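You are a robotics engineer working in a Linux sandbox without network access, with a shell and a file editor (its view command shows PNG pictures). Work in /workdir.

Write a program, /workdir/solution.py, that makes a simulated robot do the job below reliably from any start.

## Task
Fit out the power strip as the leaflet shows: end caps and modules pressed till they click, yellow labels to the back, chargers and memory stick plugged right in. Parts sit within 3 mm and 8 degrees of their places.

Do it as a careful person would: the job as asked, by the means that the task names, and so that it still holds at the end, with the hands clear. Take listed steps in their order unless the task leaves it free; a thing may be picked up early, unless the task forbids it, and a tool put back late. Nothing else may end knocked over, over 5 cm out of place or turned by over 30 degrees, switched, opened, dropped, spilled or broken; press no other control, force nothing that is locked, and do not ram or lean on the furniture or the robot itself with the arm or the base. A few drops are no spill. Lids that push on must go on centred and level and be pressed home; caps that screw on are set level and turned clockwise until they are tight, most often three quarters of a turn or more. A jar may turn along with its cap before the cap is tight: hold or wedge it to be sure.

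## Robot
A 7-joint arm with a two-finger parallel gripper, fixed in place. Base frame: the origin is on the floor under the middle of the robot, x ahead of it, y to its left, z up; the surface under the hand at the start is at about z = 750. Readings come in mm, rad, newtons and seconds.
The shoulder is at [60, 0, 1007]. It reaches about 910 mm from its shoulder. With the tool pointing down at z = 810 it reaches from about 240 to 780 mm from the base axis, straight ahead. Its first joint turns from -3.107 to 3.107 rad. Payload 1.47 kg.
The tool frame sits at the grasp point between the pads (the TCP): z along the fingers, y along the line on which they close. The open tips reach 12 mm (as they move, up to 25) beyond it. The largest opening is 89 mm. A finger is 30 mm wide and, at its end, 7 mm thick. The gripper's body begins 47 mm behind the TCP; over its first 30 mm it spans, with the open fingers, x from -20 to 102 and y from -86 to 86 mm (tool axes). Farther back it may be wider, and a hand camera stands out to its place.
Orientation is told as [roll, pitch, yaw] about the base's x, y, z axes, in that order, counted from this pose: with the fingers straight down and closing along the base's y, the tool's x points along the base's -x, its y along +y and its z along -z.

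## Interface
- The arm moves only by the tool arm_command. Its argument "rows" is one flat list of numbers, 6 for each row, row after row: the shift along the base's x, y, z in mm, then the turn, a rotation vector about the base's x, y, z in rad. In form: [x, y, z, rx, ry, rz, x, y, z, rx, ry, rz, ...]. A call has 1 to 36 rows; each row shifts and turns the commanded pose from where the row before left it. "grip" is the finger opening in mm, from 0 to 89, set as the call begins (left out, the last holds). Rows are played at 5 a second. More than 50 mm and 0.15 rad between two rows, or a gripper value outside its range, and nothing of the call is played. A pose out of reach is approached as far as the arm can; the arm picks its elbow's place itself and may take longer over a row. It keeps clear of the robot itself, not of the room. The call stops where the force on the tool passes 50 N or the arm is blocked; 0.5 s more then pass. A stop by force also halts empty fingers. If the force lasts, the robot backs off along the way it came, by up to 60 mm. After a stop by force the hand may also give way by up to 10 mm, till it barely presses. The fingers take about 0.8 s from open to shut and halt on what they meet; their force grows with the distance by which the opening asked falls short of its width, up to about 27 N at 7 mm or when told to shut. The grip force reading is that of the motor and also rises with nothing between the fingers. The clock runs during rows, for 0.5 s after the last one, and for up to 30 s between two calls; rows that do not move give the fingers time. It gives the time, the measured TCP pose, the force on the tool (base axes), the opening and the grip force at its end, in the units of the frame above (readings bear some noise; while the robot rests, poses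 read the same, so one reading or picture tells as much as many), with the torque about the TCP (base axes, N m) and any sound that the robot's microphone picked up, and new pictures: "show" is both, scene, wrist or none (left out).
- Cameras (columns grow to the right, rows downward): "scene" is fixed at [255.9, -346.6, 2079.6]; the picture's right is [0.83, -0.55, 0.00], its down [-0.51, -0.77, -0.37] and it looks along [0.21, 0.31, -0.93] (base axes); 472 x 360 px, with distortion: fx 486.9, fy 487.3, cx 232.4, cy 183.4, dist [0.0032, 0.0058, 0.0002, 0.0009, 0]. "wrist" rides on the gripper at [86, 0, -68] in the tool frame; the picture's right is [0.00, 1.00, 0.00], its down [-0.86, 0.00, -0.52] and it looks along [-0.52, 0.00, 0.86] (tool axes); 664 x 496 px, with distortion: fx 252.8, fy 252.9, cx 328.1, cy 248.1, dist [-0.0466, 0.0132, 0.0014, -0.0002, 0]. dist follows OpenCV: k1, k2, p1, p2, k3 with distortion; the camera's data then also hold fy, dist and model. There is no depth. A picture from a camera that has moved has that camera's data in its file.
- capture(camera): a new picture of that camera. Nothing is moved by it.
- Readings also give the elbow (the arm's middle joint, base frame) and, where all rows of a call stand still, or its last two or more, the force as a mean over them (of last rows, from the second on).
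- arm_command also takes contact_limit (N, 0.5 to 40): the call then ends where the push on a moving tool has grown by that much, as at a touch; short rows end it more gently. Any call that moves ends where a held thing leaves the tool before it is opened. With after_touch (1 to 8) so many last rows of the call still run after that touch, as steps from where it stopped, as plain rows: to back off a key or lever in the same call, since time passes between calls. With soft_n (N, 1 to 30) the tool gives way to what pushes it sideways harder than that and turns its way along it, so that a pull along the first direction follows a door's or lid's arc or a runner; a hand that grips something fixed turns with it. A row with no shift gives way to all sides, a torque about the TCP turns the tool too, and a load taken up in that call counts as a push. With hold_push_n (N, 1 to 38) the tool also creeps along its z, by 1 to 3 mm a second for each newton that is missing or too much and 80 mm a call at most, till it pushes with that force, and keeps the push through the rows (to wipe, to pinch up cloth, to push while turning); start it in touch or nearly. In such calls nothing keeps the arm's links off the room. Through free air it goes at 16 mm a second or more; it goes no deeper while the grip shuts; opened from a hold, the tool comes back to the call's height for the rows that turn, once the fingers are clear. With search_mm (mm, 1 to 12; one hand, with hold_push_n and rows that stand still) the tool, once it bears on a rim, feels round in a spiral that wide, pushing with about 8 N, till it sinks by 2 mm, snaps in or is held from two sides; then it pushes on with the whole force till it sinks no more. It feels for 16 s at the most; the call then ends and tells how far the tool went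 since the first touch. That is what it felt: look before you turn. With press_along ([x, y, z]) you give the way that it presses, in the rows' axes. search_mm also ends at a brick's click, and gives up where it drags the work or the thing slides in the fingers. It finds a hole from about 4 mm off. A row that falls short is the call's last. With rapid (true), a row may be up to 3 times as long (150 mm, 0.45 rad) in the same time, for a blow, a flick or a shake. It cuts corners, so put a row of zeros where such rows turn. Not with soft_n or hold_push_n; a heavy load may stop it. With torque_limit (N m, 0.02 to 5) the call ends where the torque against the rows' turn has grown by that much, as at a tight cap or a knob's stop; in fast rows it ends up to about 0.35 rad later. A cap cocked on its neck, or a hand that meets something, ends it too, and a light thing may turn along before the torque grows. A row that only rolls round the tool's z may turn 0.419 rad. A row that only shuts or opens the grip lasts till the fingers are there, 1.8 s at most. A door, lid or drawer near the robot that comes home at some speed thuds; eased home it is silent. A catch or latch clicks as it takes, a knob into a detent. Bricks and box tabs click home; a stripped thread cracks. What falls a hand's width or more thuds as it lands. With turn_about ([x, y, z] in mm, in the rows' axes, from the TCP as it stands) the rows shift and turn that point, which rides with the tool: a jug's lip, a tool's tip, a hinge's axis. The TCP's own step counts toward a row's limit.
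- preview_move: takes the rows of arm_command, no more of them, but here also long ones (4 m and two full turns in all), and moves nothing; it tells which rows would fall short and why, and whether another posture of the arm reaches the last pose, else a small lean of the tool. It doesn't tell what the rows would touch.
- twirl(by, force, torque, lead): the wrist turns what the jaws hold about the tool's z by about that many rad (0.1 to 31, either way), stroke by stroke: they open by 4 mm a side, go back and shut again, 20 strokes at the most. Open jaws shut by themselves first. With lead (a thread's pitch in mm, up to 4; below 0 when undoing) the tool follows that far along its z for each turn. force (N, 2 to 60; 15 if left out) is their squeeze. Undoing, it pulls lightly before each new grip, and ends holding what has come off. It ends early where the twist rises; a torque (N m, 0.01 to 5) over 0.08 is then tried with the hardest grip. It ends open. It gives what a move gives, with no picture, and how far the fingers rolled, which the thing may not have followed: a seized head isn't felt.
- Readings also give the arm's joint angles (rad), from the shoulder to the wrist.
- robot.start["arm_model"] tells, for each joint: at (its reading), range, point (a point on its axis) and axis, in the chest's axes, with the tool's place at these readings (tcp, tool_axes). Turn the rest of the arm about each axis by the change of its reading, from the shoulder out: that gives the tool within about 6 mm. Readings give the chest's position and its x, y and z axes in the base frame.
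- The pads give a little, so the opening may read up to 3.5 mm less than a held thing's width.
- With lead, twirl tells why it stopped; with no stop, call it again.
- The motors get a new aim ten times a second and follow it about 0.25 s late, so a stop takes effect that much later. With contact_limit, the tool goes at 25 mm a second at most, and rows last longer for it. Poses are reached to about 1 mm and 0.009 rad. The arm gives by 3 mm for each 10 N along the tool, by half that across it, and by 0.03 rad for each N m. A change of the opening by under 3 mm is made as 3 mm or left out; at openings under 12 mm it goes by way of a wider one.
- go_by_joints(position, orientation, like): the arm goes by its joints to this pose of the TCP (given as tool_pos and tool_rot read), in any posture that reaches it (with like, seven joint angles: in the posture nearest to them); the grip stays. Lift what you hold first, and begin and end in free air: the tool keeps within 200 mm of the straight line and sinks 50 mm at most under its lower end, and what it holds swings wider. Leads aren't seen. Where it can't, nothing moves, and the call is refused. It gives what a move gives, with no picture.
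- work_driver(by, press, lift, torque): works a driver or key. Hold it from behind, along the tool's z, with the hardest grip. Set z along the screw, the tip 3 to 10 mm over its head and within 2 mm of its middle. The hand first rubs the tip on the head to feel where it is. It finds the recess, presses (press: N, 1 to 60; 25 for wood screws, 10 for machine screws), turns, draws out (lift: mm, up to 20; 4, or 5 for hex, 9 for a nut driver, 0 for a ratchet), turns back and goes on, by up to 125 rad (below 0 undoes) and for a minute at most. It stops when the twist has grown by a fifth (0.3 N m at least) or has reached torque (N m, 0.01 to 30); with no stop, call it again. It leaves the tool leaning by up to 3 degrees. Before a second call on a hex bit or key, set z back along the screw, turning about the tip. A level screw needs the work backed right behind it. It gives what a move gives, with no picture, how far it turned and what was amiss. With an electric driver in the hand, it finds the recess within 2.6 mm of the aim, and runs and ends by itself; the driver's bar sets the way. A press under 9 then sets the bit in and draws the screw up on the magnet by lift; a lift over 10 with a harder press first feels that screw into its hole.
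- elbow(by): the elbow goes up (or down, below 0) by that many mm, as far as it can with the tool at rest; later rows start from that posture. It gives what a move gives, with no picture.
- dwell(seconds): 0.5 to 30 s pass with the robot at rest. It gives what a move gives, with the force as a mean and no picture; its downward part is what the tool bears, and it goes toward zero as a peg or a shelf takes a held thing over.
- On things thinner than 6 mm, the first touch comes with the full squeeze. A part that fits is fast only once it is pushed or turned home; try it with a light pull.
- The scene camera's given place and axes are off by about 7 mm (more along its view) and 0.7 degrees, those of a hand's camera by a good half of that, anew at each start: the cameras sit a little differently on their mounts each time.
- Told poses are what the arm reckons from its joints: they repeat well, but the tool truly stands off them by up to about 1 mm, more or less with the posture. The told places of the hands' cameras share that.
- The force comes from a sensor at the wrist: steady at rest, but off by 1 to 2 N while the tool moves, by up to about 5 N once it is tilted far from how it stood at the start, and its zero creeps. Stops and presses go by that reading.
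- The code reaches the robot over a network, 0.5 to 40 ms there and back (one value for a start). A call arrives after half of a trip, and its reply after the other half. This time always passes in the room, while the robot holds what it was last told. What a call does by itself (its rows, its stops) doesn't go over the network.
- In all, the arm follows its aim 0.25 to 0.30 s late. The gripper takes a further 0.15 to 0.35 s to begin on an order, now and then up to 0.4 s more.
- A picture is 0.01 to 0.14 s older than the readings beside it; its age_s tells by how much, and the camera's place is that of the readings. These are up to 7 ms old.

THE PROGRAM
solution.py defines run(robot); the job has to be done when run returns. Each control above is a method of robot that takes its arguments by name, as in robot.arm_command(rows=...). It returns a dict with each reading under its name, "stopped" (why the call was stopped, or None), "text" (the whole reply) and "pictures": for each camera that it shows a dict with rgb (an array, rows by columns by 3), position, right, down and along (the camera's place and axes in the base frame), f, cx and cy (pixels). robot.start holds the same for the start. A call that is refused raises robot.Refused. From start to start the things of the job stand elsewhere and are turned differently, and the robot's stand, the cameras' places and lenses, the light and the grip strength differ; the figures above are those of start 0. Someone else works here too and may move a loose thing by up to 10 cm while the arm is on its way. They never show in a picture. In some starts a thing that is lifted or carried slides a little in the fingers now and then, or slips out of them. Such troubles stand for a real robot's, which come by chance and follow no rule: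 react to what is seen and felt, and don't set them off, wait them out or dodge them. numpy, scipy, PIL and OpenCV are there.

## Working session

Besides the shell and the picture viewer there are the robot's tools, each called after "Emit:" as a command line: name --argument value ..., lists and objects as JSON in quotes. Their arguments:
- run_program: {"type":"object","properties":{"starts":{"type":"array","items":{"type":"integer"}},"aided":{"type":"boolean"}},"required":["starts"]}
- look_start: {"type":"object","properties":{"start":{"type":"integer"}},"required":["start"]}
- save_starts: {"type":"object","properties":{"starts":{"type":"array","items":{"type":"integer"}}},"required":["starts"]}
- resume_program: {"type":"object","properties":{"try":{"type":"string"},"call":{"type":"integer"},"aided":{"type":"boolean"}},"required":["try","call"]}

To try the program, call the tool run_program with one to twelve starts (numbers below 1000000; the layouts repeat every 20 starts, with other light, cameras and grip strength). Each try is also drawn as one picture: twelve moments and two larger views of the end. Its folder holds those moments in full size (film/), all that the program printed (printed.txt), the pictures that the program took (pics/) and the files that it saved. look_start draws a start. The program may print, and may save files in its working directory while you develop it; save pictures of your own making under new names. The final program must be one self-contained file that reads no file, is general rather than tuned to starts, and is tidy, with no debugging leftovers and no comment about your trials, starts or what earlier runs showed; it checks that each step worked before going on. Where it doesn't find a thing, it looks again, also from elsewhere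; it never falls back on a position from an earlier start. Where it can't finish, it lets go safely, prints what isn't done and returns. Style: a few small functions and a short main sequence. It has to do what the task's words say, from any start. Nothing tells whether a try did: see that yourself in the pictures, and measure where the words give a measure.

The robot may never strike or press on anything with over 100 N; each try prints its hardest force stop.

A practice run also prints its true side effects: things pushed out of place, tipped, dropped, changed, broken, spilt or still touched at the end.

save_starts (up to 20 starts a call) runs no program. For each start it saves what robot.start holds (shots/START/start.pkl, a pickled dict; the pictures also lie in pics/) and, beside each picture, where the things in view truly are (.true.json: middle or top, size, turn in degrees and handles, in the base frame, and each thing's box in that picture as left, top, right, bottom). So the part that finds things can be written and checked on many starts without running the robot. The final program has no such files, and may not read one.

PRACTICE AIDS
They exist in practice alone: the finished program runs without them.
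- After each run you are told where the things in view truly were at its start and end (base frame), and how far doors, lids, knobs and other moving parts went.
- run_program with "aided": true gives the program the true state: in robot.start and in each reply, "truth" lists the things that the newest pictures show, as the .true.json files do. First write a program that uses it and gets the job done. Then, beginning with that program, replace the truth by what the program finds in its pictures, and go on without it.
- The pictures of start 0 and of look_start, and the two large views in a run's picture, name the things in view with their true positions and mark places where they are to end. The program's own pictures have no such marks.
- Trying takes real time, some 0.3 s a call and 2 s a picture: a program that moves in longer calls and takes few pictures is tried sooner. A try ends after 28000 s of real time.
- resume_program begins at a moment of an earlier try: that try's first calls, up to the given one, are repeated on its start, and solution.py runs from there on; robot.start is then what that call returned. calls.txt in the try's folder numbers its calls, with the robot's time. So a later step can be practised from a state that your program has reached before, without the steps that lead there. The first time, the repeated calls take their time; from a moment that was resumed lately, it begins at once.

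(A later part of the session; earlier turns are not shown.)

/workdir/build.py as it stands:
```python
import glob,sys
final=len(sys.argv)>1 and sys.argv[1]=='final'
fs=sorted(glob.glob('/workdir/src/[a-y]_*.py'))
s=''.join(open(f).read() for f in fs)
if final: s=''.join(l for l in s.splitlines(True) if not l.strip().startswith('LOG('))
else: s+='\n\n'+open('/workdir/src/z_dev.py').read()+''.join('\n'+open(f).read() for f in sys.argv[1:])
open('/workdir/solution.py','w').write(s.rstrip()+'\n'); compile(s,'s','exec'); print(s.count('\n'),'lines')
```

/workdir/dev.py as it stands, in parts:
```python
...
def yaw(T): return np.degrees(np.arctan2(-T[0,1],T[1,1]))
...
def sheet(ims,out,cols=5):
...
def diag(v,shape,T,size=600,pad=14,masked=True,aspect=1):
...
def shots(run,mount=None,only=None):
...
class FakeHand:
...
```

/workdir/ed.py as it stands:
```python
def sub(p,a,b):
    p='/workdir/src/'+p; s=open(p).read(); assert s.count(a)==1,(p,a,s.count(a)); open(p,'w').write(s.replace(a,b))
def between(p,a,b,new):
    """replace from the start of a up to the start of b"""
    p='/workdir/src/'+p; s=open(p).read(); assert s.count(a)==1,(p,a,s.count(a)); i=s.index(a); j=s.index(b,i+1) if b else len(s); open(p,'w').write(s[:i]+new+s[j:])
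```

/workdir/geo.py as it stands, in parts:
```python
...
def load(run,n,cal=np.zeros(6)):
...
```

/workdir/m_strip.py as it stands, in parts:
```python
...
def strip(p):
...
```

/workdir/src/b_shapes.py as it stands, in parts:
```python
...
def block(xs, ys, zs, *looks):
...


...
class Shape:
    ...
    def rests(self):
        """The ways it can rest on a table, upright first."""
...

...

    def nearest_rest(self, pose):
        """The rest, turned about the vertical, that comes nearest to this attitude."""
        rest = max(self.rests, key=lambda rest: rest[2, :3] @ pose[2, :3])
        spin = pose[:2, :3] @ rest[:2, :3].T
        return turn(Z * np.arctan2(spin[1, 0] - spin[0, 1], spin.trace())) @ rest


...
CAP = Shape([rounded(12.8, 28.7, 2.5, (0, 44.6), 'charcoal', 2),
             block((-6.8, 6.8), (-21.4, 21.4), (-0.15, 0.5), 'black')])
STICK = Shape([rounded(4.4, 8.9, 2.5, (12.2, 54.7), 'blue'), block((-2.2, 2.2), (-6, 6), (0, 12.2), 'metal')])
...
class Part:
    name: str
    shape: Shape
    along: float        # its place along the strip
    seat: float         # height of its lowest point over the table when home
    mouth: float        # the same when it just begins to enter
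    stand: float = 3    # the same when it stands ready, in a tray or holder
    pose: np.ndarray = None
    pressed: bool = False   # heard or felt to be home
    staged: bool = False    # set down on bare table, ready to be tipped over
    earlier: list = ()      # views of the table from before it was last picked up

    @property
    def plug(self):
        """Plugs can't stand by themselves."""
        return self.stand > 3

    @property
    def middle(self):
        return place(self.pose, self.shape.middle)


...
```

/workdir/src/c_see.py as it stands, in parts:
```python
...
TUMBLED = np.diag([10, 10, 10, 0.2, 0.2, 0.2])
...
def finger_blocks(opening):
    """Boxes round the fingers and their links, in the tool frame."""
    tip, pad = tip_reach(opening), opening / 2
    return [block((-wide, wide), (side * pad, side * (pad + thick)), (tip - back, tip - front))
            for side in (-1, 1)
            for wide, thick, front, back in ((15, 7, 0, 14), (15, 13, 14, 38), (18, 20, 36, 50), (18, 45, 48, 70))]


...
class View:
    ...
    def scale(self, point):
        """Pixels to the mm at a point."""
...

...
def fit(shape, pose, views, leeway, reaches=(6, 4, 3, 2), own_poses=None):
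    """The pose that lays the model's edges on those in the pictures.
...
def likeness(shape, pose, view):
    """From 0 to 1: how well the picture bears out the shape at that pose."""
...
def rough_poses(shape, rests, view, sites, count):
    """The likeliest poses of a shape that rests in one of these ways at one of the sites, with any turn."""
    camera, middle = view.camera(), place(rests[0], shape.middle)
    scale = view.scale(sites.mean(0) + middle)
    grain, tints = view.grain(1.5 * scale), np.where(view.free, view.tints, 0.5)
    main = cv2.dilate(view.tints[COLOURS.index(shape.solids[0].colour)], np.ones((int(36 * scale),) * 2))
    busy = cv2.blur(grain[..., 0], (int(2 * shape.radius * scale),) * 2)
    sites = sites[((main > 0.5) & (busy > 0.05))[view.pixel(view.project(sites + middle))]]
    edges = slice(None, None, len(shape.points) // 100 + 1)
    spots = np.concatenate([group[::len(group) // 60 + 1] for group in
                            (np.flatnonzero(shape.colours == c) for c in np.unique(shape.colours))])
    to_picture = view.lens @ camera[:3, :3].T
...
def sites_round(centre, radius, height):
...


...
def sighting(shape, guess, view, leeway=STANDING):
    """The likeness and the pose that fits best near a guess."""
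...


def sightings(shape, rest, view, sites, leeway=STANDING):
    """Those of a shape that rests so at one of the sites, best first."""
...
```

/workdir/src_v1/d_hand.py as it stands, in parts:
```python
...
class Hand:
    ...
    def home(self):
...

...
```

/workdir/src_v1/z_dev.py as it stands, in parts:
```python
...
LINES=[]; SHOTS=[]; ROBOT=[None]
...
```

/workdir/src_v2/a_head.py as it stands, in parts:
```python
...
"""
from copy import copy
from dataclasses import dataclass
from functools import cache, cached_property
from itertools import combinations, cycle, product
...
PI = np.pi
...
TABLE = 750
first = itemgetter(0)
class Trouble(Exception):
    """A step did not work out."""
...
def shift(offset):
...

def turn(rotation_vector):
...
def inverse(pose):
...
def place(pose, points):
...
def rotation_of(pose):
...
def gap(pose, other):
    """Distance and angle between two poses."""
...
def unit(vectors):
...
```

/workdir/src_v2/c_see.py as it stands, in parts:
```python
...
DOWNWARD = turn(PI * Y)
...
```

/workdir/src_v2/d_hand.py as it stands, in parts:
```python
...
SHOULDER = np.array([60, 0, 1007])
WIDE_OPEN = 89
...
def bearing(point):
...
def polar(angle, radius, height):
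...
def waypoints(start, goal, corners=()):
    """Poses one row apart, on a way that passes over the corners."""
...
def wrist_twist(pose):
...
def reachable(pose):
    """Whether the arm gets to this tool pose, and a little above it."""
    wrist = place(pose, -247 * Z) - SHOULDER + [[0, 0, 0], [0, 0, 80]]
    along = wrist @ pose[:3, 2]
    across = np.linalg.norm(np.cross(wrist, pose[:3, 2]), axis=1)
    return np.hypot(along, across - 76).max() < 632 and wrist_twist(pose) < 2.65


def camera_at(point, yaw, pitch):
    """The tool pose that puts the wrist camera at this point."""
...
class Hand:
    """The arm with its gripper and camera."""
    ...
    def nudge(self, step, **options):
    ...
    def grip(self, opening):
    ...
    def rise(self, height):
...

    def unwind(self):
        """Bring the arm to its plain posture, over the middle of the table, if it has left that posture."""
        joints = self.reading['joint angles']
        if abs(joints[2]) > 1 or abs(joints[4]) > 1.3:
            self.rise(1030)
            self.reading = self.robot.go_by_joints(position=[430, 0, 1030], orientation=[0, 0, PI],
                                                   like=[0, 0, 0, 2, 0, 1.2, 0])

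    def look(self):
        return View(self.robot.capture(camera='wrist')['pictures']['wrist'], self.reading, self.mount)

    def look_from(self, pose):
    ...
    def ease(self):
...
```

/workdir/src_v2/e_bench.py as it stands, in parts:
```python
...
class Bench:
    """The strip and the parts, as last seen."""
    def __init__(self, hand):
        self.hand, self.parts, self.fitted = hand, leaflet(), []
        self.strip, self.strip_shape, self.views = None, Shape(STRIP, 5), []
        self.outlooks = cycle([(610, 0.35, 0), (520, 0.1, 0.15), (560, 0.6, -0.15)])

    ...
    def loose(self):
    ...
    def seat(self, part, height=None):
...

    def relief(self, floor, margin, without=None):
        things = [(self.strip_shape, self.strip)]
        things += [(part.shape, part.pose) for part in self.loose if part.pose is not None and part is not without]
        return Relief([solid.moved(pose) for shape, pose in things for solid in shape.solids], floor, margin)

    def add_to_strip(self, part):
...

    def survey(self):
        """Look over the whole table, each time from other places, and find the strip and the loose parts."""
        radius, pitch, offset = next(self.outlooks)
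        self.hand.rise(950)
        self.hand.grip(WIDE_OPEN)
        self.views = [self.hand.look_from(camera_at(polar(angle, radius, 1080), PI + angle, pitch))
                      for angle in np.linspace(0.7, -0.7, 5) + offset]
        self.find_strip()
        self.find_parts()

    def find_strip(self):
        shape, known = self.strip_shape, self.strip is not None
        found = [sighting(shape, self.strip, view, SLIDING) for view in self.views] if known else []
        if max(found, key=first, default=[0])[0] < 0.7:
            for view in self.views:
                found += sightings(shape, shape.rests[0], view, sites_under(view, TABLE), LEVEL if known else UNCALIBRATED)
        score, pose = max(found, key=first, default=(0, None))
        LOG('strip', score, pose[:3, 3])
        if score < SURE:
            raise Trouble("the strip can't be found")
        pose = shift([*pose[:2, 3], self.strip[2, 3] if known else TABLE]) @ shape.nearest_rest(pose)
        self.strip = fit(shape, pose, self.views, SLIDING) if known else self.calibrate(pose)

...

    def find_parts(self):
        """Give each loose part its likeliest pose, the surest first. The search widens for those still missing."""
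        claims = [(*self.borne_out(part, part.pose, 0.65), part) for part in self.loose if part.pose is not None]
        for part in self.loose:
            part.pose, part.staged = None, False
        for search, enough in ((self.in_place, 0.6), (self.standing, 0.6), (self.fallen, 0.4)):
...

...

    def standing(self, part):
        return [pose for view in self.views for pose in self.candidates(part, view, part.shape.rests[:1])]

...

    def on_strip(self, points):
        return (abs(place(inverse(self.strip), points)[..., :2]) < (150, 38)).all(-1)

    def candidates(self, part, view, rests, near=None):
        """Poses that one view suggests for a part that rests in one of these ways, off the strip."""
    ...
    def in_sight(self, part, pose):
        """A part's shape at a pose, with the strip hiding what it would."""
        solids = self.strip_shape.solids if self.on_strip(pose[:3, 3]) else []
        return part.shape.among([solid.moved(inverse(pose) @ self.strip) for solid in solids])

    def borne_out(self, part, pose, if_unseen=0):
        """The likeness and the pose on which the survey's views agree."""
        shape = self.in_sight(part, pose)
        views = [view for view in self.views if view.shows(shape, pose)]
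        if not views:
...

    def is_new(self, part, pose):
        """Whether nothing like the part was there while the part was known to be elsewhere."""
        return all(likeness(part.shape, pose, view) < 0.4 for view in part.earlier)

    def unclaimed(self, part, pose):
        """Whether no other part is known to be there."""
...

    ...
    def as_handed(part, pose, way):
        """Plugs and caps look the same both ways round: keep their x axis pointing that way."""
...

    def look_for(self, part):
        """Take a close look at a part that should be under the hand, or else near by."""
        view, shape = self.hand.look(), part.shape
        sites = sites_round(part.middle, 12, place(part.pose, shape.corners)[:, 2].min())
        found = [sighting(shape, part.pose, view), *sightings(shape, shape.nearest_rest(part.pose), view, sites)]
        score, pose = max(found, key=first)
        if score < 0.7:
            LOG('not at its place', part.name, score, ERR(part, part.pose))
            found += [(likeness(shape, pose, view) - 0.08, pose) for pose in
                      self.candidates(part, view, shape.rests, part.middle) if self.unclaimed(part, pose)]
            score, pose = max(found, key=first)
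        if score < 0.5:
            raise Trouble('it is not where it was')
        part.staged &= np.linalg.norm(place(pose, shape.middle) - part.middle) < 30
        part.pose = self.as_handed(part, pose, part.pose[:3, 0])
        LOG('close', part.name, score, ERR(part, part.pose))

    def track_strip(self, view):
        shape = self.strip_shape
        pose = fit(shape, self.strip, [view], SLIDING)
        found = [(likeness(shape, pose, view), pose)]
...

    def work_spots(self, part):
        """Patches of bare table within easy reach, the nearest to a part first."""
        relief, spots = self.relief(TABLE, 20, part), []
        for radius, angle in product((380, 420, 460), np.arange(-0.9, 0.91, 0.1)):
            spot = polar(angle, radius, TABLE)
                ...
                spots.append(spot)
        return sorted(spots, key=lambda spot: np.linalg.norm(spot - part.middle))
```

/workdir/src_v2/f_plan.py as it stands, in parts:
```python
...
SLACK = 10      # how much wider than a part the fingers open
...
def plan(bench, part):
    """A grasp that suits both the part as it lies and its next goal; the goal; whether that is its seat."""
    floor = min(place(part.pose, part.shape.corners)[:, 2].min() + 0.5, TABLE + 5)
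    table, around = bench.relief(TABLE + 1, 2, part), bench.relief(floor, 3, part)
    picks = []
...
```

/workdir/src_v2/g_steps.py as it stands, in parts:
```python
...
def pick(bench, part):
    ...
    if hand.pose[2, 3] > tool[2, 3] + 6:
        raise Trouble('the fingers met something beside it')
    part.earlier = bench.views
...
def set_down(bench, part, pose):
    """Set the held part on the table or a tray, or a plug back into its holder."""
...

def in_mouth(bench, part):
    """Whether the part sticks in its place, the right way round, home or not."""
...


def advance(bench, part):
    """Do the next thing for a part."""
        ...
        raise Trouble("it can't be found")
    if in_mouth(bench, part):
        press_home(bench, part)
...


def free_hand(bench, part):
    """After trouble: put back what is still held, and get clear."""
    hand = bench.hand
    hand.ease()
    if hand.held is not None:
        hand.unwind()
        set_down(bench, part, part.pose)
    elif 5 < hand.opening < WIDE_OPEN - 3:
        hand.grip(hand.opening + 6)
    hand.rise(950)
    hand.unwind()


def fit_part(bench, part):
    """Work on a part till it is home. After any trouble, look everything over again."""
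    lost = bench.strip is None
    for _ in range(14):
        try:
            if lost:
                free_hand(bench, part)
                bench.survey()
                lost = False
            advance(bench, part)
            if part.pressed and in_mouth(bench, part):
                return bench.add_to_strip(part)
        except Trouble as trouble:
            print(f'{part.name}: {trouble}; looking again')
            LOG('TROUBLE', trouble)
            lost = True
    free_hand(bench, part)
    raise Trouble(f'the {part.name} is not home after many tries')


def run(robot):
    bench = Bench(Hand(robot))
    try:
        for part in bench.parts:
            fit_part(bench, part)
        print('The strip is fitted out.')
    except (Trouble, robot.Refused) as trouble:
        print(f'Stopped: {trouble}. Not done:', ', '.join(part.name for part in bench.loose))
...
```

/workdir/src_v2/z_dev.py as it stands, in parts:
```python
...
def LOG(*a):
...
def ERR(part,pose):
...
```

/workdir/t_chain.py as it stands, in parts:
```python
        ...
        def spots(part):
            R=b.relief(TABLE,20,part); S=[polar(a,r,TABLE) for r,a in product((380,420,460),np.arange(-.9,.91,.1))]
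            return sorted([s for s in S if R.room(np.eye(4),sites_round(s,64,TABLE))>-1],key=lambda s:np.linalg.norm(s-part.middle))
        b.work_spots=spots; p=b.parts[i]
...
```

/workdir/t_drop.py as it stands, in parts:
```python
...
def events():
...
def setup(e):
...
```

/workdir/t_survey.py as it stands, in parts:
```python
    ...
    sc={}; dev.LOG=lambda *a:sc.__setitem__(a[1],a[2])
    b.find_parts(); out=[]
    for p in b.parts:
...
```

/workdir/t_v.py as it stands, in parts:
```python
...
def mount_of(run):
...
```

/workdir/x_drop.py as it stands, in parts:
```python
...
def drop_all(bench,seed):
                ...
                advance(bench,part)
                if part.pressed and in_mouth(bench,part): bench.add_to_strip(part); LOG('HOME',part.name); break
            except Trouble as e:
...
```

```bash
cd /workdir && export OMP_NUM_THREADS=1 OPENBLAS_NUM_THREADS=1; python - <<'EOF'
from ed import *
sub('b_shapes.py',"block((-6.8, 6.8), (-21.4, 21.4), (-0.15, 0.5), 'black')","block((-6.5, 6.5), (-20.6, 20.6), (-0.15, 0.5), 'black')")
sub('b_shapes.py',"    def nearest_rest(self",'''    def upended(self, pose):
        """The pose with the head's two ends swapped."""
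        centre = self.solids[0].corners.mean(0)
        return pose @ shift(centre) @ turn(X * PI) @ shift(-centre)

    def nearest_rest(self''')
between('e_bench.py',"    def find_parts(self):","    def standing(self",'''    def find_parts(self, near):
        """Give each loose part its likeliest pose, the surest first. The search widens for those still missing."""
        claims = [(*self.borne_out(part, part.pose, 0.65), part) for part in self.loose if part.pose is not None]
        for part in self.loose:
            part.pose, part.staged = None, False
        for search, enough in ((partial(self.astray, near), 0.6), (self.standing, 0.6), (self.fallen, 0.45)):
            claims += [(*self.borne_out(part, pose), part) for part in self.loose if part.pose is None
                       for pose in search(part) if self.may_be_at(part, pose)]
            for score, pose, part in sorted(claims, key=first, reverse=True):
                if score > enough and part.pose is None and self.unclaimed(part, pose):
                    part.pose = self.as_handed(part, pose, self.strip[:3, 0] if self.on_strip(pose[:3, 3]) else -Y)
                    LOG('found', part.name, score, ERR(part, part.pose))

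    def astray(self, near, part):
        """Poses for the part in work round where it was lost: it may lie anyhow, on the strip too."""
        if near is None or part is not self.loose[0]:
            return
        yield from (self.seat(part, height) for height in range(part.seat, part.mouth + 1, 4))
        shape, views, sites = part.shape, self.views[-3:], sites_round(near, 200, TABLE + 2)
        on, beside = self.on_strip(sites), self.on_strip(sites, 40)
        raised = np.vstack([sites[beside & ~on], *(sites[on] + Z * height for height in (10, 30, 50))])
        searches = [([rest], sites[~beside], 2) for rest in shape.rests] + [([rest], raised, 2) for rest in shape.rests]
        for view in views:
            found = [sighting(shape, pose, view, TUMBLED) for rests, among, count in [*searches, (shape.leans, raised, 6)]
                     for pose in rough_poses(shape, rests, view, among, count)]
            likely = [pose for score, pose in sorted(found, key=first, reverse=True) if score > 0.3 and self.is_new(part, pose)]
            for pose in likely[:4]:
                ray = unit(place(pose, shape.middle) - view.camera()[:3, 3])
                for guess, depth in product((pose, shape.upended(pose)), (-10, 0, 10)):
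                    guess = shift(ray * depth) @ guess
                    yield fit(self.in_sight(part, guess), guess, views, TUMBLED, (5, 4, 3))

''')
sub('e_bench.py',"""    def on_strip(self, points):
        return (abs(place(inverse(self.strip), points)[..., :2]) < (150, 38)).all(-1)""","""    def on_strip(self, points, margin=0):
        return (abs(place(inverse(self.strip), points)[..., :2]) - margin < (150, 38)).all(-1)""")
sub('e_bench.py',"if self.on_strip(pose[:3, 3]) else []","if self.on_strip(pose[:3, 3], 40) else []")
sub('e_bench.py',"    def unclaimed(self",'''    def may_be_at(self, part, pose):
        points = place(inverse(self.strip) @ pose, part.shape.points)
        sunk = max(solid.depth(points).min(1).max() for solid in self.strip_shape.solids)
        return (sunk < 4 or gap(pose, self.seat(part))[1] < 0.1) and points[:, 2].min() > -6 and self.is_new(part, pose)

    def unclaimed(self''')
sub('a_head.py',"import cache, cached_property","import cache, cached_property, partial")
sub('c_see.py',"""    camera, middle = view.camera(), place(rests[0], shape.middle)
""","""    if not len(sites):
        return []
    camera, middle = view.camera(), place(rests[0], shape.middle)
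""")
EOF
cat > t_seek.py <<'EOF'
from t_drop import *
def earlier(e):
    ns=[int(re.match(r'@(\d+)',l)[1]) for l in open(e['run']+'/log.txt') if re.match(r'@\d+ strip ',l)]
    n=max(k for k in ns if k<e['n']-6); return shots(e['run'],mount_of(e['run']),range(n-8,n+1))
if __name__=='__main__':
    E=events()
    for i in map(int,sys.argv[1:]):
        e=E[i]; b,p,c=setup(e); t0=time.time(); near=b.views[0].camera()[:3,3]*[1,1,0]+[-60,0,0]
        b.parts=[q for q in b.parts if q in b.fitted or q is p]; p.earlier=earlier(e)
        R=sorted([b.borne_out(p,g) for g in b.astray(near,p) if b.may_be_at(p,g)],key=first,reverse=True)
        s=f"{i} {p.name[:8]} t{e['tilt']} {time.time()-t0:.0f}s:"; seen=[]
        for sc,g in R:
            m=place(g,p.shape.middle)
            if not b.unclaimed(p,g) or any(g[:3,2]@h[:3,2]>.97 and np.linalg.norm(m-place(h,p.shape.middle))<5 for h in seen): continue
            seen.append(g)
            if len(seen)>3: break
            s+=f" | {sc:.2f} e{np.linalg.norm(m-c):.0f} t{np.degrees(np.arccos(np.clip(g[2,2],-1,1))):.0f}"
        print(s,flush=True)
        if R: pickle.dump(seen[0],open(f'v/seek{i}.pkl','wb'))
EOF
(python t_seek.py $(seq 0 2 24) > v/c1.txt &  python t_seek.py $(seq 1 2 24) > v/c2.txt; wait); cat v/c1.txt v/c2.txt | sort -n
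```

```text
0 left end t89 18s: | 0.98 e1 t90 | 0.84 e1 t89 | 0.66 e9 t50
1 right en t90 13s: | 0.95 e2 t88 | 0.90 e1 t89 | 0.54 e6 t84
2 switch m t70 24s: | 0.78 e1 t71 | 0.63 e153 t179 | 0.56 e164 t146
3 right en t100 15s: | 0.87 e1 t80 | 0.85 e1 t99 | 0.39 e9 t77
4 switch m t0 13s: | 0.58 e2 t1 | 0.46 e189 t134 | 0.44 e192 t131
5 white so t0 30s: | 0.83 e2 t0 | 0.64 e100 t149 | 0.55 e46 t95
6 orange s t85 10s: | 0.90 e2 t85 | 0.29 e27 t94 | 0.17 e138 t0
7 video mo t39 10s: | 0.79 e2 t40 | 0.44 e17 t79 | 0.44 e10 t42
8 white ch t78 41s: | 0.73 e1 t77 | 0.63 e20 t103 | 0.57 e5 t81
9 memory s t124 9s: | 0.50 e40 t99 | 0.47 e8 t7 | 0.47 e32 t88
10 network  t85 5s: | 0.83 e2 t85 | 0.40 e2 t169 | 0.40 e8 t86
11 video mo t85 4s: | 0.83 e2 t86 | 0.54 e16 t169 | 0.46 e8 t171
12 blank mo t85 14s: | 0.79 e2 t87 | 0.51 e163 t146 | 0.49 e9 t98
13 right en t90 11s: | 0.95 e3 t90 | 0.85 e2 t88 | 0.51 e15 t92
14 switch m t85 21s: | 0.81 e1 t86 | 0.23 e24 t91 | 0.18 e30 t99
15 orange s t180 8s: | 0.83 e2 t179 | 0.45 e104 t176 | 0.43 e4 t92
16 usb modu t0 4s: | 0.87 e1 t0 | 0.59 e6 t2 | 0.31 e9 t80
17 network  t85 6s: | 0.83 e1 t87 | 0.38 e14 t166 | 0.32 e20 t168
18 right en t90 13s: | 0.91 e2 t90 | 0.91 e2 t90 | 0.70 e7 t3
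19 white so t0 29s: | 0.83 e1 t1 | 0.45 e67 t169 | 0.42 e71 t146
20 network  t85 5s: | 0.91 e1 t87 | 0.44 e17 t81 | 0.27 e28 t96
21 left end t180 13s: | 0.66 e3 t175 | 0.60 e3 t179 | 0.53 e238 t85
22 orange s t8 11s: | 0.81 e3 t10 | 0.77 e82 t170 | 0.68 e6 t7
23 network  t180 5s: | 0.64 e4 t178 | 0.50 e6 t178 | 0.48 e3 t176
24 white ch t90 35s: | 0.76 e4 t89 | 0.58 e7 t96 | 0.54 e22 t94
```

```bash
cd /workdir && export OMP_NUM_THREADS=1 OPENBLAS_NUM_THREADS=1; python - <<'EOF'
from ed import *
sub('e_bench.py',"""        return all(likeness(part.shape, pose, view) < 0.4 for view in part.earlier)""","""        shape = self.in_sight(part, pose)
        return all(likeness(shape, pose, view) < 0.4 for view in part.earlier)""")
EOF
cat > t_pl.py <<'EOF'
from t_seek import *
import dev; dev.LOG=lambda *a:None
E=events()
for i in map(int,sys.argv[1:]):
    e=E[i]; b,p,c=setup(e); b.views=earlier(e)+b.views; p.pose=pickle.load(open(f'v/seek{i}.pkl','rb'))
    for q in b.loose:
        if q is p: continue
        ts=[t for v in b.views[-3:] for t in v.truth if t['name'] in q.name and np.linalg.norm(t['centre']-c)>10 and not b.on_strip(np.array(t['centre'],float))]
        if ts: q.pose=shift(ts[0]['centre'])@turn(Z*np.radians(ts[0]['yaw']))@(turn(Y*PI/2) if ts[0]['tilt']>45 else np.eye(4))@shift(-q.shape.middle)
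    s=f"{i} {p.name[:8]} t{e['tilt']} spots {len(b.work_spots(p))}: "
    if in_mouth(b,p): print(s,'in mouth'); continue
    for n in range(6):
        try: g,goal,seat=plan(b,p)
        except Trouble: s+='FAIL'; break
        l=lambda T:np.degrees(np.arccos(min(1,-(T@g.tool)[2,2])))
        s+=f'{l(p.pose):.0f}>{l(goal):.0f}w{g.width} '
        if seat: break
        p.pose=goal; p.staged=True
    else: s+='LOOP'
    print(s,flush=True)
EOF
(python t_seek.py 2 22 > v/c1.txt; python t_pl.py $(seq 0 2 24) >> v/c1.txt) & (python t_seek.py 5 > v/c2.txt; python t_pl.py $(seq 1 2 24) >> v/c2.txt); wait; cat v/c1.txt v/c2.txt | sort -n
```

```text
0 left end t89 spots 29: 2>0w57 60>30w57 0>0w57 
1 right en t90 spots 12: 2>0w57 60>30w57 0>0w57 
2 switch m t70 24s: | 0.78 e1 t71 | 0.56 e164 t146 | 0.54 e154 t173
2 switch m t70 spots 28: 9>5w40 55>30w45 0>0w45 
3 right en t100 spots 8: 1>10w57 60>30w57 0>0w57 
4 switch m t0 spots 15: 1>0w45 
5 white so t0 30s: | 0.83 e2 t0 | 0.55 e46 t95 | 0.50 e46 t106
5 white so t0 spots 8:  in mouth
6 orange s t85 spots 10: 5>5w40 55>30w45 0>0w45 
7 video mo t39 spots 3: 10>30w22 0>0w45 
8 white ch t78 spots 13: 13>0w36 50>40w36 
9 memory s t124 spots 10: 6>10w9 60>30w9 
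10 network  t85 spots 9: 5>5w18 55>30w22 0>0w45 
11 video mo t85 spots 17: 4>5w40 55>30w45 0>0w45 
12 blank mo t85 spots 23: 3>5w40 65>20w45 0>0w45 
13 right en t90 spots 8: 0>0w26 50>40w26 0>0w57 
14 switch m t85 spots 8: 4>5w40 55>30w45 0>0w45 
15 orange s t180 spots 7: 1>0w40 60>35w40 55>30w45 0>0w45 
16 usb modu t0 spots 3: 0>0w45 
17 network  t85 spots 6: 3>5w40 55>30w45 0>0w45 
18 right en t90 spots 6: 0>0w26 50>40w26 0>0w57 
19 white so t0 spots 4: 1>0w45 
20 network  t85 spots 8: 3>5w40 65>20w45 0>0w45 
21 left end t180 spots 10: 5>0w57 70>20w57 60>30w57 0>0w57 
22 orange s t8 13s: | 0.81 e3 t10 | 0.77 e82 t170 | 0.68 e6 t7
22 orange s t8 spots 1: 10>0w45 
23 network  t180 spots 3: 2>0w40 60>35w40 55>30w45 0>0w45 
24 white ch t90 spots 2: 3>0w36 60>30w36 
```

```bash
cd /workdir && export OMP_NUM_THREADS=1 OPENBLAS_NUM_THREADS=1; cat > t_a.py <<'EOF'
from t_seek import *
E=events(); e=E[22]; b,p,c=setup(e); near=b.views[0].camera()[:3,3]*[1,1,0]+[-60,0,0]
b.parts=[q for q in b.parts if q in b.fitted or q is p]; p.earlier=earlier(e)
R=sorted([b.borne_out(p,g) for g in b.astray(near,p) if b.may_be_at(p,g)],key=first,reverse=True)
g=[g for s,g in R if g[2,2]<-.9][0]; S=b.in_sight(p,g); print(place(inverse(b.strip)@g,p.shape.middle),[round(likeness(S,g,v),2) for v in p.earlier+b.views])
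sheet([diag(v,S,g,300,8) for v in b.views+[p.earlier[2]]],'v/a.png',4)
EOF
python t_a.py
```

```text
[72.9  -0.36 20.96] [0.0, 0.0, 0.02, 0.0, 0.0, 0.9, 0.36, 1.0]
```

View /workdir/v/a.png

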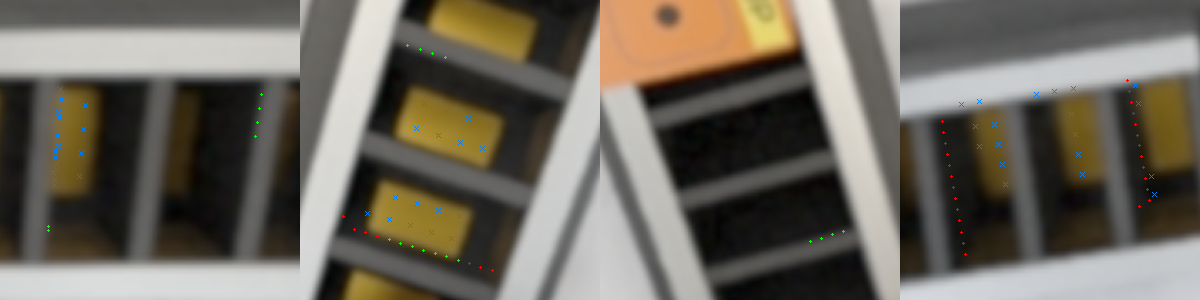

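```bash
cd /workdir && export OMP_NUM_THREADS=1 OPENBLAS_NUM_THREADS=1; python - <<'EOF'
from ed import *
between('e_bench.py',"    def may_be_at(self","    def unclaimed(self",'''    def may_be_at(self, part, pose):
        """Whether the pose is new, and sinks neither into the table nor into the strip."""
        points = place(inverse(self.strip) @ pose, part.shape.points)
        sunk = max(solid.depth(points).min(1).max() for solid in self.strip_shape.solids)
        lowest = points[:, 2].max() - 48 if self.on_strip(place(pose, part.shape.middle), -12) else points[:, 2].min() + 6
        return lowest > 0 and (sunk < 4 or self.in_mouth(part, pose)) and self.is_new(part, pose)

''')
sub('e_bench.py',"    def relief(self",'''    def in_mouth(self, part, pose):
        """Whether a part at that pose sticks in its place, the right way round, home or not."""
        off = inverse(self.seat(part)) @ pose
        return (np.linalg.norm(off[:2, 3]) < 4 and off[2, 3] < part.mouth - part.seat - 2
                and np.linalg.norm(rotation_of(off)) < 0.14)

    def relief(self''')
between('g_steps.py',"def in_mouth(bench","def advance(","")
sub('g_steps.py',"    if in_mouth(bench, part):","    if bench.in_mouth(part, part.pose):")
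sub('g_steps.py',"part.pressed and in_mouth(bench, part)","part.pressed and bench.in_mouth(part, part.pose)")
between('e_bench.py',"    def survey(self):","    def find_strip(",'''    def survey(self):
        """Look over the table, each time from other places, and find the strip and the loose parts.

        After the first time, also look closely at where the hand last worked.
        """
        hand, near = self.hand, None if self.strip is None else self.hand.pose[:3, 3]
        hand.rise(950)
        hand.grip(WIDE_OPEN)
        hand.unwind()
        radius, pitch, offset = next(self.outlooks)
        stands = [(polar(angle, radius, 1080), angle, pitch) for angle in np.linspace(0.7, -0.7, 5) + offset]
        if near is not None:
            centre = polar(bearing(near), np.clip(np.linalg.norm((near - SHOULDER)[:2]), 360, 600), 1000)
            stands += [(centre + place(turn(Z * angle), 60 * X), angle, 0.25) for angle in bearing(near) + np.r_[-1.2, 0, 1.2]]
        self.views = [hand.look_from(camera_at(eye, PI + angle, pitch)) for eye, angle, pitch in stands]
        self.find_strip()
        self.find_parts(near)

''')
sub('g_steps.py',"""        hand.grip(hand.opening + 6)
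    hand.rise(950)
    hand.unwind()
""","""        hand.grip(hand.opening + 6)
""")
EOF
sed -i 's/in_mouth(bench,part)/bench.in_mouth(part,part.pose)/' x_drop.py; sed -i 's/in_mouth(b,p)/b.in_mouth(p,p.pose)/' t_pl.py; sed -i 's/b.find_parts()/b.find_parts(None)/' t_survey.py
python t_seek.py 2 22 0 12 > v/c1.txt & python t_seek.py 5 7 24 > v/c2.txt; wait; cat v/c1.txt v/c2.txt | sort -n; grep -B4 'out of reach' runs/013_start*/log.txt | grep -v found | cut -c10-200
```

```text
0 left end t89 21s: | 0.98 e1 t90 | 0.84 e1 t89 | 0.66 e9 t50
2 switch m t70 25s: | 0.78 e1 t71 | 0.56 e164 t146 | 0.54 e154 t173
5 white so t0 30s: | 0.83 e2 t0 | 0.55 e46 t95 | 0.50 e46 t106
7 video mo t39 11s: | 0.79 e2 t40 | 0.44 e17 t79 | 0.44 e10 t42
12 blank mo t85 15s: | 0.79 e2 t87 | 0.61 e255 t154 | 0.60 e251 t146
22 orange s t8 12s: | 0.81 e3 t10 | 0.68 e6 t7 | 0.58 e12 t17
24 white ch t90 36s: | 0.76 e4 t89 | 0.58 e7 t96 | 0.54 e22 t94
start41/log.txt-   #265 t595 p[409.1, 70.7, 828.2] r[0.002, 1.051, -2.937] F[0.9, -0.9, -0.3] op 88.8 {'grip': 89.0} 
start41/log.txt-@266 close right end cap 0.99 at [432.2  75.3 763.9] yaw -169 tilt 90 ERR [0.2 0.3 0.9] dyaw 0.2 ttilt 90
start41/log.txt-@266 grasp right end cap [432.43  75.49 750.15] w 57 tcp [-13.72   0.    46.62] z [ 0.5   0.   -0.87] x [-0.87  0.   -0.5 ]
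start41/log.txt-   #267 t597 p[408.3, 71.5, 828.0] r[0.002, 1.051, -2.946] F[1.2, -1.0, -0.4] op 66.7 {'grip': 67.0} 
start41/log.txt:   #268 t598 p[408.1, 71.7, 827.1] r[0.002, 1.051, -2.946] F[1.0, -0.9, -0.4] op 66.7 {'contact_limit': 5} ["out of reach, approached as far as the arm can: row 1 (row 1: the 
start41/log.txt-@268 TROUBLE right end cap the fingers met something beside it
start41/log.txt-   #269 t600 p[408.8, 70.6, 826.8] r[-0.005, 1.047, -2.951] F[0.9, -1.3, -0.4] op 72.9 {'grip': 72.7} 
start41/log.txt:   #270 t601 p[408.8, 71.1, 848.2] r[-0.004, 1.047, -2.95] F[0.8, -1.2, -0.4] op 72.9  ["out of reach, approached as far as the arm can: row 1 (row 1: the arm would meet the r

start41/log.txt-   #328 t797 p[487.7, 0.4, 790.4] r[0.006, -0.344, 3.138] F[0.0, 0.0, -0.5] op 58.1 {'contact_limit': 8} 
start41/log.txt-   #329 t798 p[487.9, 0.1, 783.6] r[0.004, -0.344, 3.138] F[0.0, 0.0, 0.7] op 58.1 {'contact_limit': 3} ['stopped in row 1: TOUCH']
start41/log.txt-   #330 t800 p[488.0, 0.1, 783.6] r[0.004, -0.344, 3.138] F[0.1, -0.1, -0.2] op 68.3 {'grip': 68.1} 
start41/log.txt-   #331 t802 p[487.5, 0.2, 828.4] r[0.004, -0.344, 3.138] F[0.1, -0.1, -0.4] op 68.3  
start41/log.txt:   #332 t804 p[486.6, 0.1, 974.9] r[0.0, -0.342, 3.138] F[0.1, 0.0, -0.2] op 68.3  ['out of reach, approached as far as the arm can: row 5 (row 5: joint 5, 6, 7 at its end (1 

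start46/log.txt-   #230 t493 p[422.9, -153.4, 803.7] r[0.001, -0.513, 2.742] F[0.1, -0.3, -0.4] op 22.4 {'contact_limit': 8} 
start46/log.txt-   #231 t494 p[422.8, -153.3, 795.7] r[0.002, -0.515, 2.742] F[-0.3, -0.1, 0.6] op 22.4 {'contact_limit': 3} ['stopped in row 2: TOUCH']
start46/log.txt-   #232 t497 p[422.8, -153.3, 795.7] r[0.002, -0.515, 2.742] F[-0.1, 0.0, -0.1] op 32.4 {'grip': 32.4} 
start46/log.txt-   #233 t498 p[423.0, -153.8, 840.8] r[0.001, -0.513, 2.742] F[-0.2, -0.1, -0.3] op 32.4  
start46/log.txt:   #234 t500 p[422.5, -153.5, 937.3] r[0.0, -0.508, 2.74] F[-0.2, 0.0, -0.4] op 32.4  ['out of reach, approached as far as the arm can: row 3 (row 3: joint 5, 6, 7 at its end 

start59/log.txt-   #77 t195 p[303.6, 305.7, 794.8] r[-0.002, -0.52, -2.238] F[-1.9, 0.5, -1.6] op 58.0 {'contact_limit': 8} 
start59/log.txt-   #78 t196 p[303.0, 305.6, 788.8] r[-0.002, -0.52, -2.238] F[-1.8, 0.2, -0.8] op 58.0 {'contact_limit': 3} ['stopped in row 1: TOUCH']
start59/log.txt-   #79 t198 p[303.0, 305.6, 788.8] r[-0.002, -0.52, -2.238] F[-1.9, 0.4, -1.4] op 68.4 {'grip': 68.0} 
start59/log.txt-   #80 t199 p[303.7, 305.3, 834.1] r[-0.002, -0.52, -2.238] F[-1.9, 0.7, -1.3] op 68.4  
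start59/log.txt:   #81 t200 p[303.6, 304.8, 937.0] r[0.002, -0.52, -2.243] F[-2.0, 0.3, -1.5] op 68.4  ['out of reach, approached as far as the arm can: row 3 (row 3: joint 5, 6, 7 at its end

start59/log.txt-   #85 t214 p[282.5, 277.9, 829.7] r[-0.003, 1.049, -2.242] F[2.5, -1.3, 2.7] op 88.8 {'grip': 89.0} 
start59/log.txt-@86 close left end cap 0.89 at [291.5 301.3 763.4] yaw 52 tilt 90 ERR [-6.5  3.3  0.4] dyaw -179.6 ttilt 90
start59/log.txt-@86 grasp left end cap [296.21 297.66 750.15] w 57 tcp [14.12 -0.   46.62] z [-0.5   0.   -0.87] x [ 0.87 -0.   -0.5 ]
start59/log.txt-   #87 t216 p[276.6, 281.6, 830.1] r[-0.004, 1.049, -2.23] F[2.3, -1.2, 2.6] op 66.8 {'grip': 67.0} 
start59/log.txt:   #88 t217 p[277.2, 282.5, 813.7] r[0.004, 1.039, -2.223] F[2.2, -1.1, 2.8] op 66.8 {'contact_limit': 5} ['out of reach, approached as far as the arm can: row 1 (row 1: joint
```

```bash
cd /workdir && cat > /tmp/x_reach.py <<'EOF'
def _reach(robot):
    hand=Hand(robot); print([(round(j['range'][0],2),round(j['range'][1],2)) for j in robot.start['arm_model']['joints']] if 'joints' in robot.start['arm_model'] else str(robot.start['arm_model'])[:300])
    hand.reading=robot.go_by_joints(position=[480,0,900],orientation=[0,0,PI],like=[0,0,0,2,0,1.2,0])
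    def pv(goal):
        poses=waypoints(hand.pose,goal); rows=[np.r_[b[:3,3]-a[:3,3],rotation_of(b@inverse(a))] for a,b in zip(poses,poses[1:])]
        return robot.preview_move(rows=[float(x) for x in np.ravel(rows)])['text']
    for lean,z in ((70,775),(60,780),(50,785),(30,790),(0,780),(-20,850),(-30,850),(-40,850)):
        s=f'{lean}:'
        for r in ((180,220,260,300,340,380) if 0<=lean<=30 else (300,330,360,390,420,450,480)):
            t=pv(shift(polar(0,r,z))@turn(Z*PI)@turn(Y*np.radians(lean))@DOWNWARD); LINES.append(f'{lean} {r} {t}')
            s+=f' {r}'+('B' if 'body' in t or 'itself' in t else '')+('J' if 'its end' in t else '')+('x' if 'short' in t else '')
        print(s)
_run=_reach
EOF
python build.py /tmp/x_reach.py
```

```text
1304 lines
```

Emit:
run_program --starts '[41]' --aided true

```text
start 41: the program ran to its end; ended at 6 s after 55 calls; force stops 0; side effects: none; picture: runs/014_start41/film.png
truly, at the start (base frame, mm): power strip middle [620.0, 60.0, 771.0], turned -90.0 degrees; end cap middle [585.0, -225.0, 776.0], turned -84.0 degrees; end cap middle [604.0, -308.0, 776.0], turned -67.0 degrees; switch module middle [685.0, 365.0, 773.0], turned -86.0 degrees; white socket module middle [685.0, 287.0, 773.0], turned -96.0 degrees; orange socket module middle [685.0, 443.0, 773.0], turned -81.0 degrees; usb module middle [600.0, 335.0, 773.0], turned -93.0 degrees; network module middle [600.0, 445.0, 773.0], turned -85.0 degrees; video module middle [526.0, 155.0, 760.0], turned 17.0 degrees; blank module middle [600.0, 390.0, 773.0], turned -88.0 degrees; white charger middle [682.0, -259.0, 791.0], turned -77.0 degrees; black charger middle [667.0, -191.0, 791.0], turned -77.0 degrees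; memory stick middle [699.0, -329.0, 791.0], turned -77.0 degrees; parts tray middle [665.0, 365.0, 755.0], turned -90.0 degrees
truly, at the end (base frame, mm): power strip middle [620.0, 60.0, 771.0], turned -90.0 degrees; end cap middle [585.0, -225.0, 776.0], turned -84.0 degrees; end cap middle [604.0, -308.0, 776.0], turned -67.0 degrees; switch module middle [685.0, 365.0, 773.0], turned -86.0 degrees; white socket module middle [685.0, 287.0, 773.0], turned -96.0 degrees; orange socket module middle [685.0, 443.0, 773.0], turned -81.0 degrees; usb module middle [600.0, 335.0, 773.0], turned -93.0 degrees; network module middle [600.0, 445.0, 773.0], turned -85.0 degrees; video module middle [526.0, 155.0, 760.0], turned 17.0 degrees; blank module middle [600.0, 390.0, 773.0], turned -88.0 degrees; white charger middle [682.0, -259.0, 791.0], turned -77.0 degrees; black charger middle [667.0, -191.0, 791.0], turned -77.0 degrees; memory stick middle [699.0, -329.0, 791.0], turned -77.0 degrees; parts tray middle [658.0, -265.0, 763.0], turned -77.0 degrees; spray bottle middle [864.0, -181.0, 850.0], turned -71.0 degrees; spray head middle [866.0, -186.0, 884.0], turned -71.0 degrees
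{'at': [0.6182, -0.0171, 0.00942, 1.77971, 0.00035, 1.37916, -2.51519], 'range': [[-3.05433, 3.05433], [-2.02458, 2.05949], [-3.05433, 3.05433], [-0.05236, 3.15905], [-3.05433, 3.05433], [-1.65806, 3.10669], [-3.05433, 3.05433]], 'point': [[60.0, 0.0, 0.0], [60.0, 0.0, 0.0], [55.9, -2.9, 293.0], [98
70: 300Jx 330Bx 360Jx 390Jx 420Jx 450 480
60: 300Jx 330Bx 360Jx 390 420 450 480
50: 300 330 360 390 420 450 480
30: 180Jx 220Jx 260 300 340 380
0: 180Bx 220 260 300 340 380
-20: 300 330 360 390 420 450 480
-30: 300 330 360 390 420 450 480
-40: 300 330 360 390 420 450 480
```

```bash
cd /workdir && export OMP_NUM_THREADS=1 OPENBLAS_NUM_THREADS=1; cat > t_a.py <<'EOF'
from t_v import *
run='runs/013_start46'; m=mount_of(run); v=shots(run,m,[79])[0]; b=Bench(FakeHand(m)); p=b.parts[3]; b.strip=shift([520,110,750])@turn(-Z*PI/2)
near=np.array([586.5,337,771.8])
for c,r in ((near,130),(near+[1,1,0],130),(near+[2,2,0],130),(near+[0,2,0],130),(v.camera()[:3,3],280)):
    S=sites_round(c,r,753); R=rough_poses(p.shape,p.shape.rests[:1],v,S,4)
    print([(g[:2,3].round(),round(yaw(g)),round(sighting(p.shape,g,v)[0],2)) for g in R], v.scale(S.mean(0)))
print(v.camera()[:3,3])
EOF
python t_a.py
```

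```text
[(array([602., 393.]), -101, 0.39), (array([638., 385.]), 72, 0.38), (array([602., 393.]), 173, 0.44), (array([606., 405.]), -115, 0.38)] 1.3186403452030437
[(array([604., 394.]), -101, 0.88), (array([640., 386.]), 72, 0.38), (array([604., 394.]), 173, 0.44), (array([604., 394.]), -14, 0.42)] 1.322054769948187
[(array([604., 395.]), -101, 0.88), (array([640., 391.]), 86, 0.35), (array([604., 395.]), 173, 0.44), (array([604., 395.]), -14, 0.42)] 1.325422981815234
[(array([602., 395.]), -101, 0.88), (array([638., 387.]), 72, 0.33), (array([602., 395.]), 158, 0.44), (array([602., 395.]), -14, 0.42)] 1.3248404187699325
[(array([605., 396.]), -101, 0.88), (array([637., 384.]), 72, 0.31), (array([513., 172.]), -86, 0.38), (array([517., 172.]), -173, 0.24)] 1.480834464276317
[593.33 424.33 923.96]
```

```bash
cd /workdir && export OMP_NUM_THREADS=1 OPENBLAS_NUM_THREADS=1; python - <<'EOF'
from ed import *
# finger model
sub('c_see.py',"((15, 7, 0, 14), (15, 13, 14, 38), (18, 20, 36, 50), (18, 45, 48, 70))","((15, 13, 0, 38), (18, 20, 36, 50), (18, 45, 48, 70))")
# inner reach
sub('d_hand.py',"""    return np.hypot(along, across - 76).max() < 632 and wrist_twist(pose) < 2.65""",
"""    out, pointing = (pose[:3, 3] - SHOULDER)[:2], pose[:2, 2]
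    nearest = np.interp(np.linalg.norm(pointing) * np.sign(pointing @ out), (0, 0.5, 0.77, 0.87, 0.94),
                        (230, 270, 345, 390, 450))
    return np.hypot(along, across - 76).max() < 632 and np.linalg.norm(out) > nearest and wrist_twist(pose) < 2.65""")
between('d_hand.py',"    def unwind(self):","    def look(self)",'''    def go_home(self):
        """Bring the arm to its plain posture, over the middle of the table."""
        self.rise(1030)
        with suppress(self.robot.Refused):
            self.reading = self.robot.go_by_joints(position=[430, 0, 1030], orientation=[0, 0, PI],
                                                   like=[0, 0, 0, 2, 0, 1.2, 0])

    def unwind(self):
        """The same, if the elbow or the wrist has swung far round."""
        joints = self.reading['joint angles']
        if abs(joints[2]) > 1 or abs(joints[4]) > 1.3:
            self.go_home()

''')
sub('a_head.py',"from copy import copy","from contextlib import suppress\nfrom copy import copy")
sub('e_bench.py',"""        hand.rise(950)
        hand.grip(WIDE_OPEN)
        hand.unwind()
""","""        hand.go_home()
        hand.grip(WIDE_OPEN)
""")
sub('e_bench.py',"cycle([(610, 0.35, 0), (520, 0.1, 0.15), (560, 0.6, -0.15)])","cycle([(610, 0.35, 0), (590, 0.45, 0.15), (620, 0.3, -0.15), (500, 0.2, 0)])")
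sub('e_bench.py',"claims = [(*self.borne_out(part, part.pose, 0.65), part) for part in self.loose if part.pose is not None]",
"claims = [(*self.borne_out(part, part.pose, 0.65 if part is not self.loose[0] else 0), part)\n                  for part in self.loose if part.pose is not None]")
between('e_bench.py',"    def look_for(self, part):","    def track_strip(",'''    def look_for(self, part):
        """Take a close look at a part that should be under the hand, or else near by."""
        view, shape = self.hand.look(), part.shape
        sites = sites_round(part.middle, 12, place(part.pose, shape.corners)[:, 2].min())
        others = [sighting(shape, shape.upended(part.pose), view),
                  *sightings(shape, shape.nearest_rest(part.pose), view, sites)]
        score, pose = sighting(self.in_sight(part, part.pose), part.pose, view)
        if max(score, max(others, key=first)[0]) < 0.7:
            LOG('not at its place', part.name, score, ERR(part, part.pose))
            others += [(likeness(shape, other, view), other) for other in
                       self.candidates(part, view, shape.rests, part.middle) if self.unclaimed(part, other)]
        if max(others, key=first)[0] > score + 0.08:
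            score, pose = max(others, key=first)
        if score < 0.5:
            raise Trouble('it is not where it was')
        part.staged &= np.linalg.norm(place(pose, shape.middle) - part.middle) < 30
        part.pose = self.as_handed(part, pose, part.pose[:3, 0])
        LOG('close', part.name, score, ERR(part, part.pose))

''')
sub('e_bench.py',"product((380, 420, 460), np","product((380, 420, 460, 500), np")
sub('e_bench.py',"the nearest to a part first.","near a part and well out from the robot first.")
sub('e_bench.py',"key=lambda spot: np.linalg.norm(spot - part.middle))","key=lambda spot: np.linalg.norm(spot - part.middle) - 2 * np.linalg.norm(spot - SHOULDER))")
# growing margin
sub('b_shapes.py',"    earlier: list = () ","    bumps: int = 0          # how often the fingers met something on their way to it\n    earlier: list = () ")
sub('f_plan.py',"bench.relief(floor, 3, part)","bench.relief(floor, 3 + 2 * (part.bumps % 3), part)")
sub('g_steps.py',"""        raise Trouble('the fingers met""","""        part.bumps += 1
        raise Trouble('the fingers met""")
between('g_steps.py',"def free_hand(bench","",'''def free_hand(bench, part):
    """After trouble: put back what is still held, and open the fingers."""
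    hand = bench.hand
    hand.ease()
    if hand.held is not None:
        hand.unwind()
        set_down(bench, part, part.pose)
    elif 5 < hand.opening < WIDE_OPEN - 3:
        hand.grip(hand.opening + 6)


def fit_part(bench, part):
    """Work on a part till it is home. After any trouble, look everything over again."""
    lost = bench.strip is None
    for _ in range(20):
        try:
            if lost:
                free_hand(bench, part)
                bench.survey()
                lost = False
            advance(bench, part)
            if part.pressed and bench.in_mouth(part, part.pose):
                return bench.add_to_strip(part)
        except Trouble as trouble:
            print(f'{part.name}: {trouble}; looking again')
            LOG('TROUBLE', trouble)
            lost = True
    raise Trouble(f'the {part.name} is not home after many tries')


def withdraw(hand):
    """Let go of anything still held, once it rests on something, and get clear."""
    if hand.held is not None:
        hand.held = None
        hand.nudge(Z * (TABLE - hand.pose[2, 3]), contact_limit=3)
        hand.grip(hand.opening + SLACK)
    hand.rise(1000)


def run(robot):
    bench = Bench(Hand(robot))
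    try:
        for part in bench.parts:
            fit_part(bench, part)
        print('The strip is fitted out.')
    except (Trouble, robot.Refused) as trouble:
        print(f'Stopped: {trouble}. Not done:', ', '.join(part.name for part in bench.loose))
    with suppress(Trouble, robot.Refused):
        withdraw(bench.hand)
''')
EOF
python - <<'EOF'
s=open('/workdir/t_chain.py').read().replace("(380,420,460)","(380,420,460,500)").replace("np.linalg.norm(s-part.middle))","np.linalg.norm(s-part.middle)-2*np.linalg.norm(s-SHOULDER))")
open('/workdir/t_chain.py','w').write(s)
EOF
(python t_chain.py 1 9 7 11 > v/c1.txt; python t_pl.py 2 7 8 19 >> v/c1.txt) &  (python t_chain.py 2 0 > v/c2.txt; PLAN=1 python t_survey.py 1 2 5 8 11 | grep -v left.*: >> v/c2.txt); wait; cat v/c1.txt v/c2.txt
```

```text
white ch 1 0>0w20 50>40w20  | 0>0w20 50>40w20  | 0>0w20 50>40w20 
white ch 2 0>0w20 60>30w20  | 0>0w20 50>40w20  | 0>0w20 60>30w20 
white ch 3 0>0w36 70>20w36  | 0>0w36 70>20w36  | 0>0w36 60>30w36 
white ch 4 0>0w36 60>30w36  | 0>0w36 60>30w36  | 0>0w36 60>30w36 
white ch 5 0>0w20 60>30w20 60>30w20  | 0>0w20 60>30w20 60>30w20  | 0>0w20 60>30w20 50>40w20 
video mo 1 5>5w40 55>30w45 0>0w45  | 5>5w45 55>30w45 0>0w45  | 5>5w40 55>30w45 0>0w45 
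video mo 2 5>5w40 55>30w45 0>0w45  | 5>5w40 55>30w45 0>0w45  | 5>5w40 55>30w45 0>0w45 
video mo 3 5>5w18 55>30w22 0>0w45  | 5>5w18 55>30w22 0>0w45  | 5>5w18 55>30w22 0>0w45 
video mo 4 5>5w18 55>30w22 0>0w45  | 5>5w18 45>40w22 0>0w45  | 5>5w18 55>30w22 0>0w45 
video mo 5 0>0w40 60>35w40 55>30w45 0>0w45  | 0>0w40 60>35w40 55>30w45 0>0w45  | 0>0w40 60>35w40 55>30w45 0>0w45 
memory s 1 0>0w18 50>40w18  | FAIL | 20>20w18 50>40w18 
memory s 2 0>0w18 50>40w18  | 0>0w18 50>40w18  | 20>20w18 50>40w18 
memory s 3 0>0w9 0>0w9 0>0w9 0>0w9 0>0w9 0>0w9 LOOP | 0>0w9 0>0w9 0>0w9 0>0w9 0>0w9 0>0w9 LOOP | 0>0w9 0>0w9 0>0w9 0>0w9 0>0w9 0>0w9 LOOP
memory s 4 20>20w9 0>0w9 0>0w9 0>0w9 0>0w9 0>0w9 LOOP | 0>0w9 0>0w9 0>0w9 0>0w9 0>0w9 0>0w9 LOOP | 0>0w9 0>0w9 0>0w9 0>0w9 0>0w9 0>0w9 LOOP
memory s 5 0>0w18 60>30w18 50>40w18  | 10>10w18 60>30w18 50>40w18  | 0>0w18 60>30w18 50>40w18 
2 switch m t70 spots 36: 9>5w40 55>30w45 0>0w45 
7 video mo t39 spots 3: 10>30w22 0>0w45 
8 white ch t78 spots 13: 13>0w36 60>30w36 
19 white so t0 spots 5: 1>0w45 
left end 1 0>0w57 60>30w57 0>0w57  | 0>0w57 60>30w57 0>0w57  | 0>0w57 60>30w57 0>0w57 
left end 2 0>0w57 60>30w57 0>0w57  | 0>0w57 60>30w57 0>0w57  | 0>0w57 60>30w57 0>0w57 
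left end 3 0>0w26 60>30w26 0>0w57  | 0>0w26 60>30w26 0>0w57  | 0>0w26 60>30w26 0>0w57 
left end 4 0>0w26 60>30w26 0>0w57  | 0>0w26 50>40w26 0>0w57  | 0>0w26 60>30w26 0>0w57 
left end 5 0>0w57 60>30w57 60>30w57 0>0w57  | 0>0w57 60>30w57 60>30w57 0>0w57  | 0>0w57 60>30w57 60>30w57 0>0w57 
```

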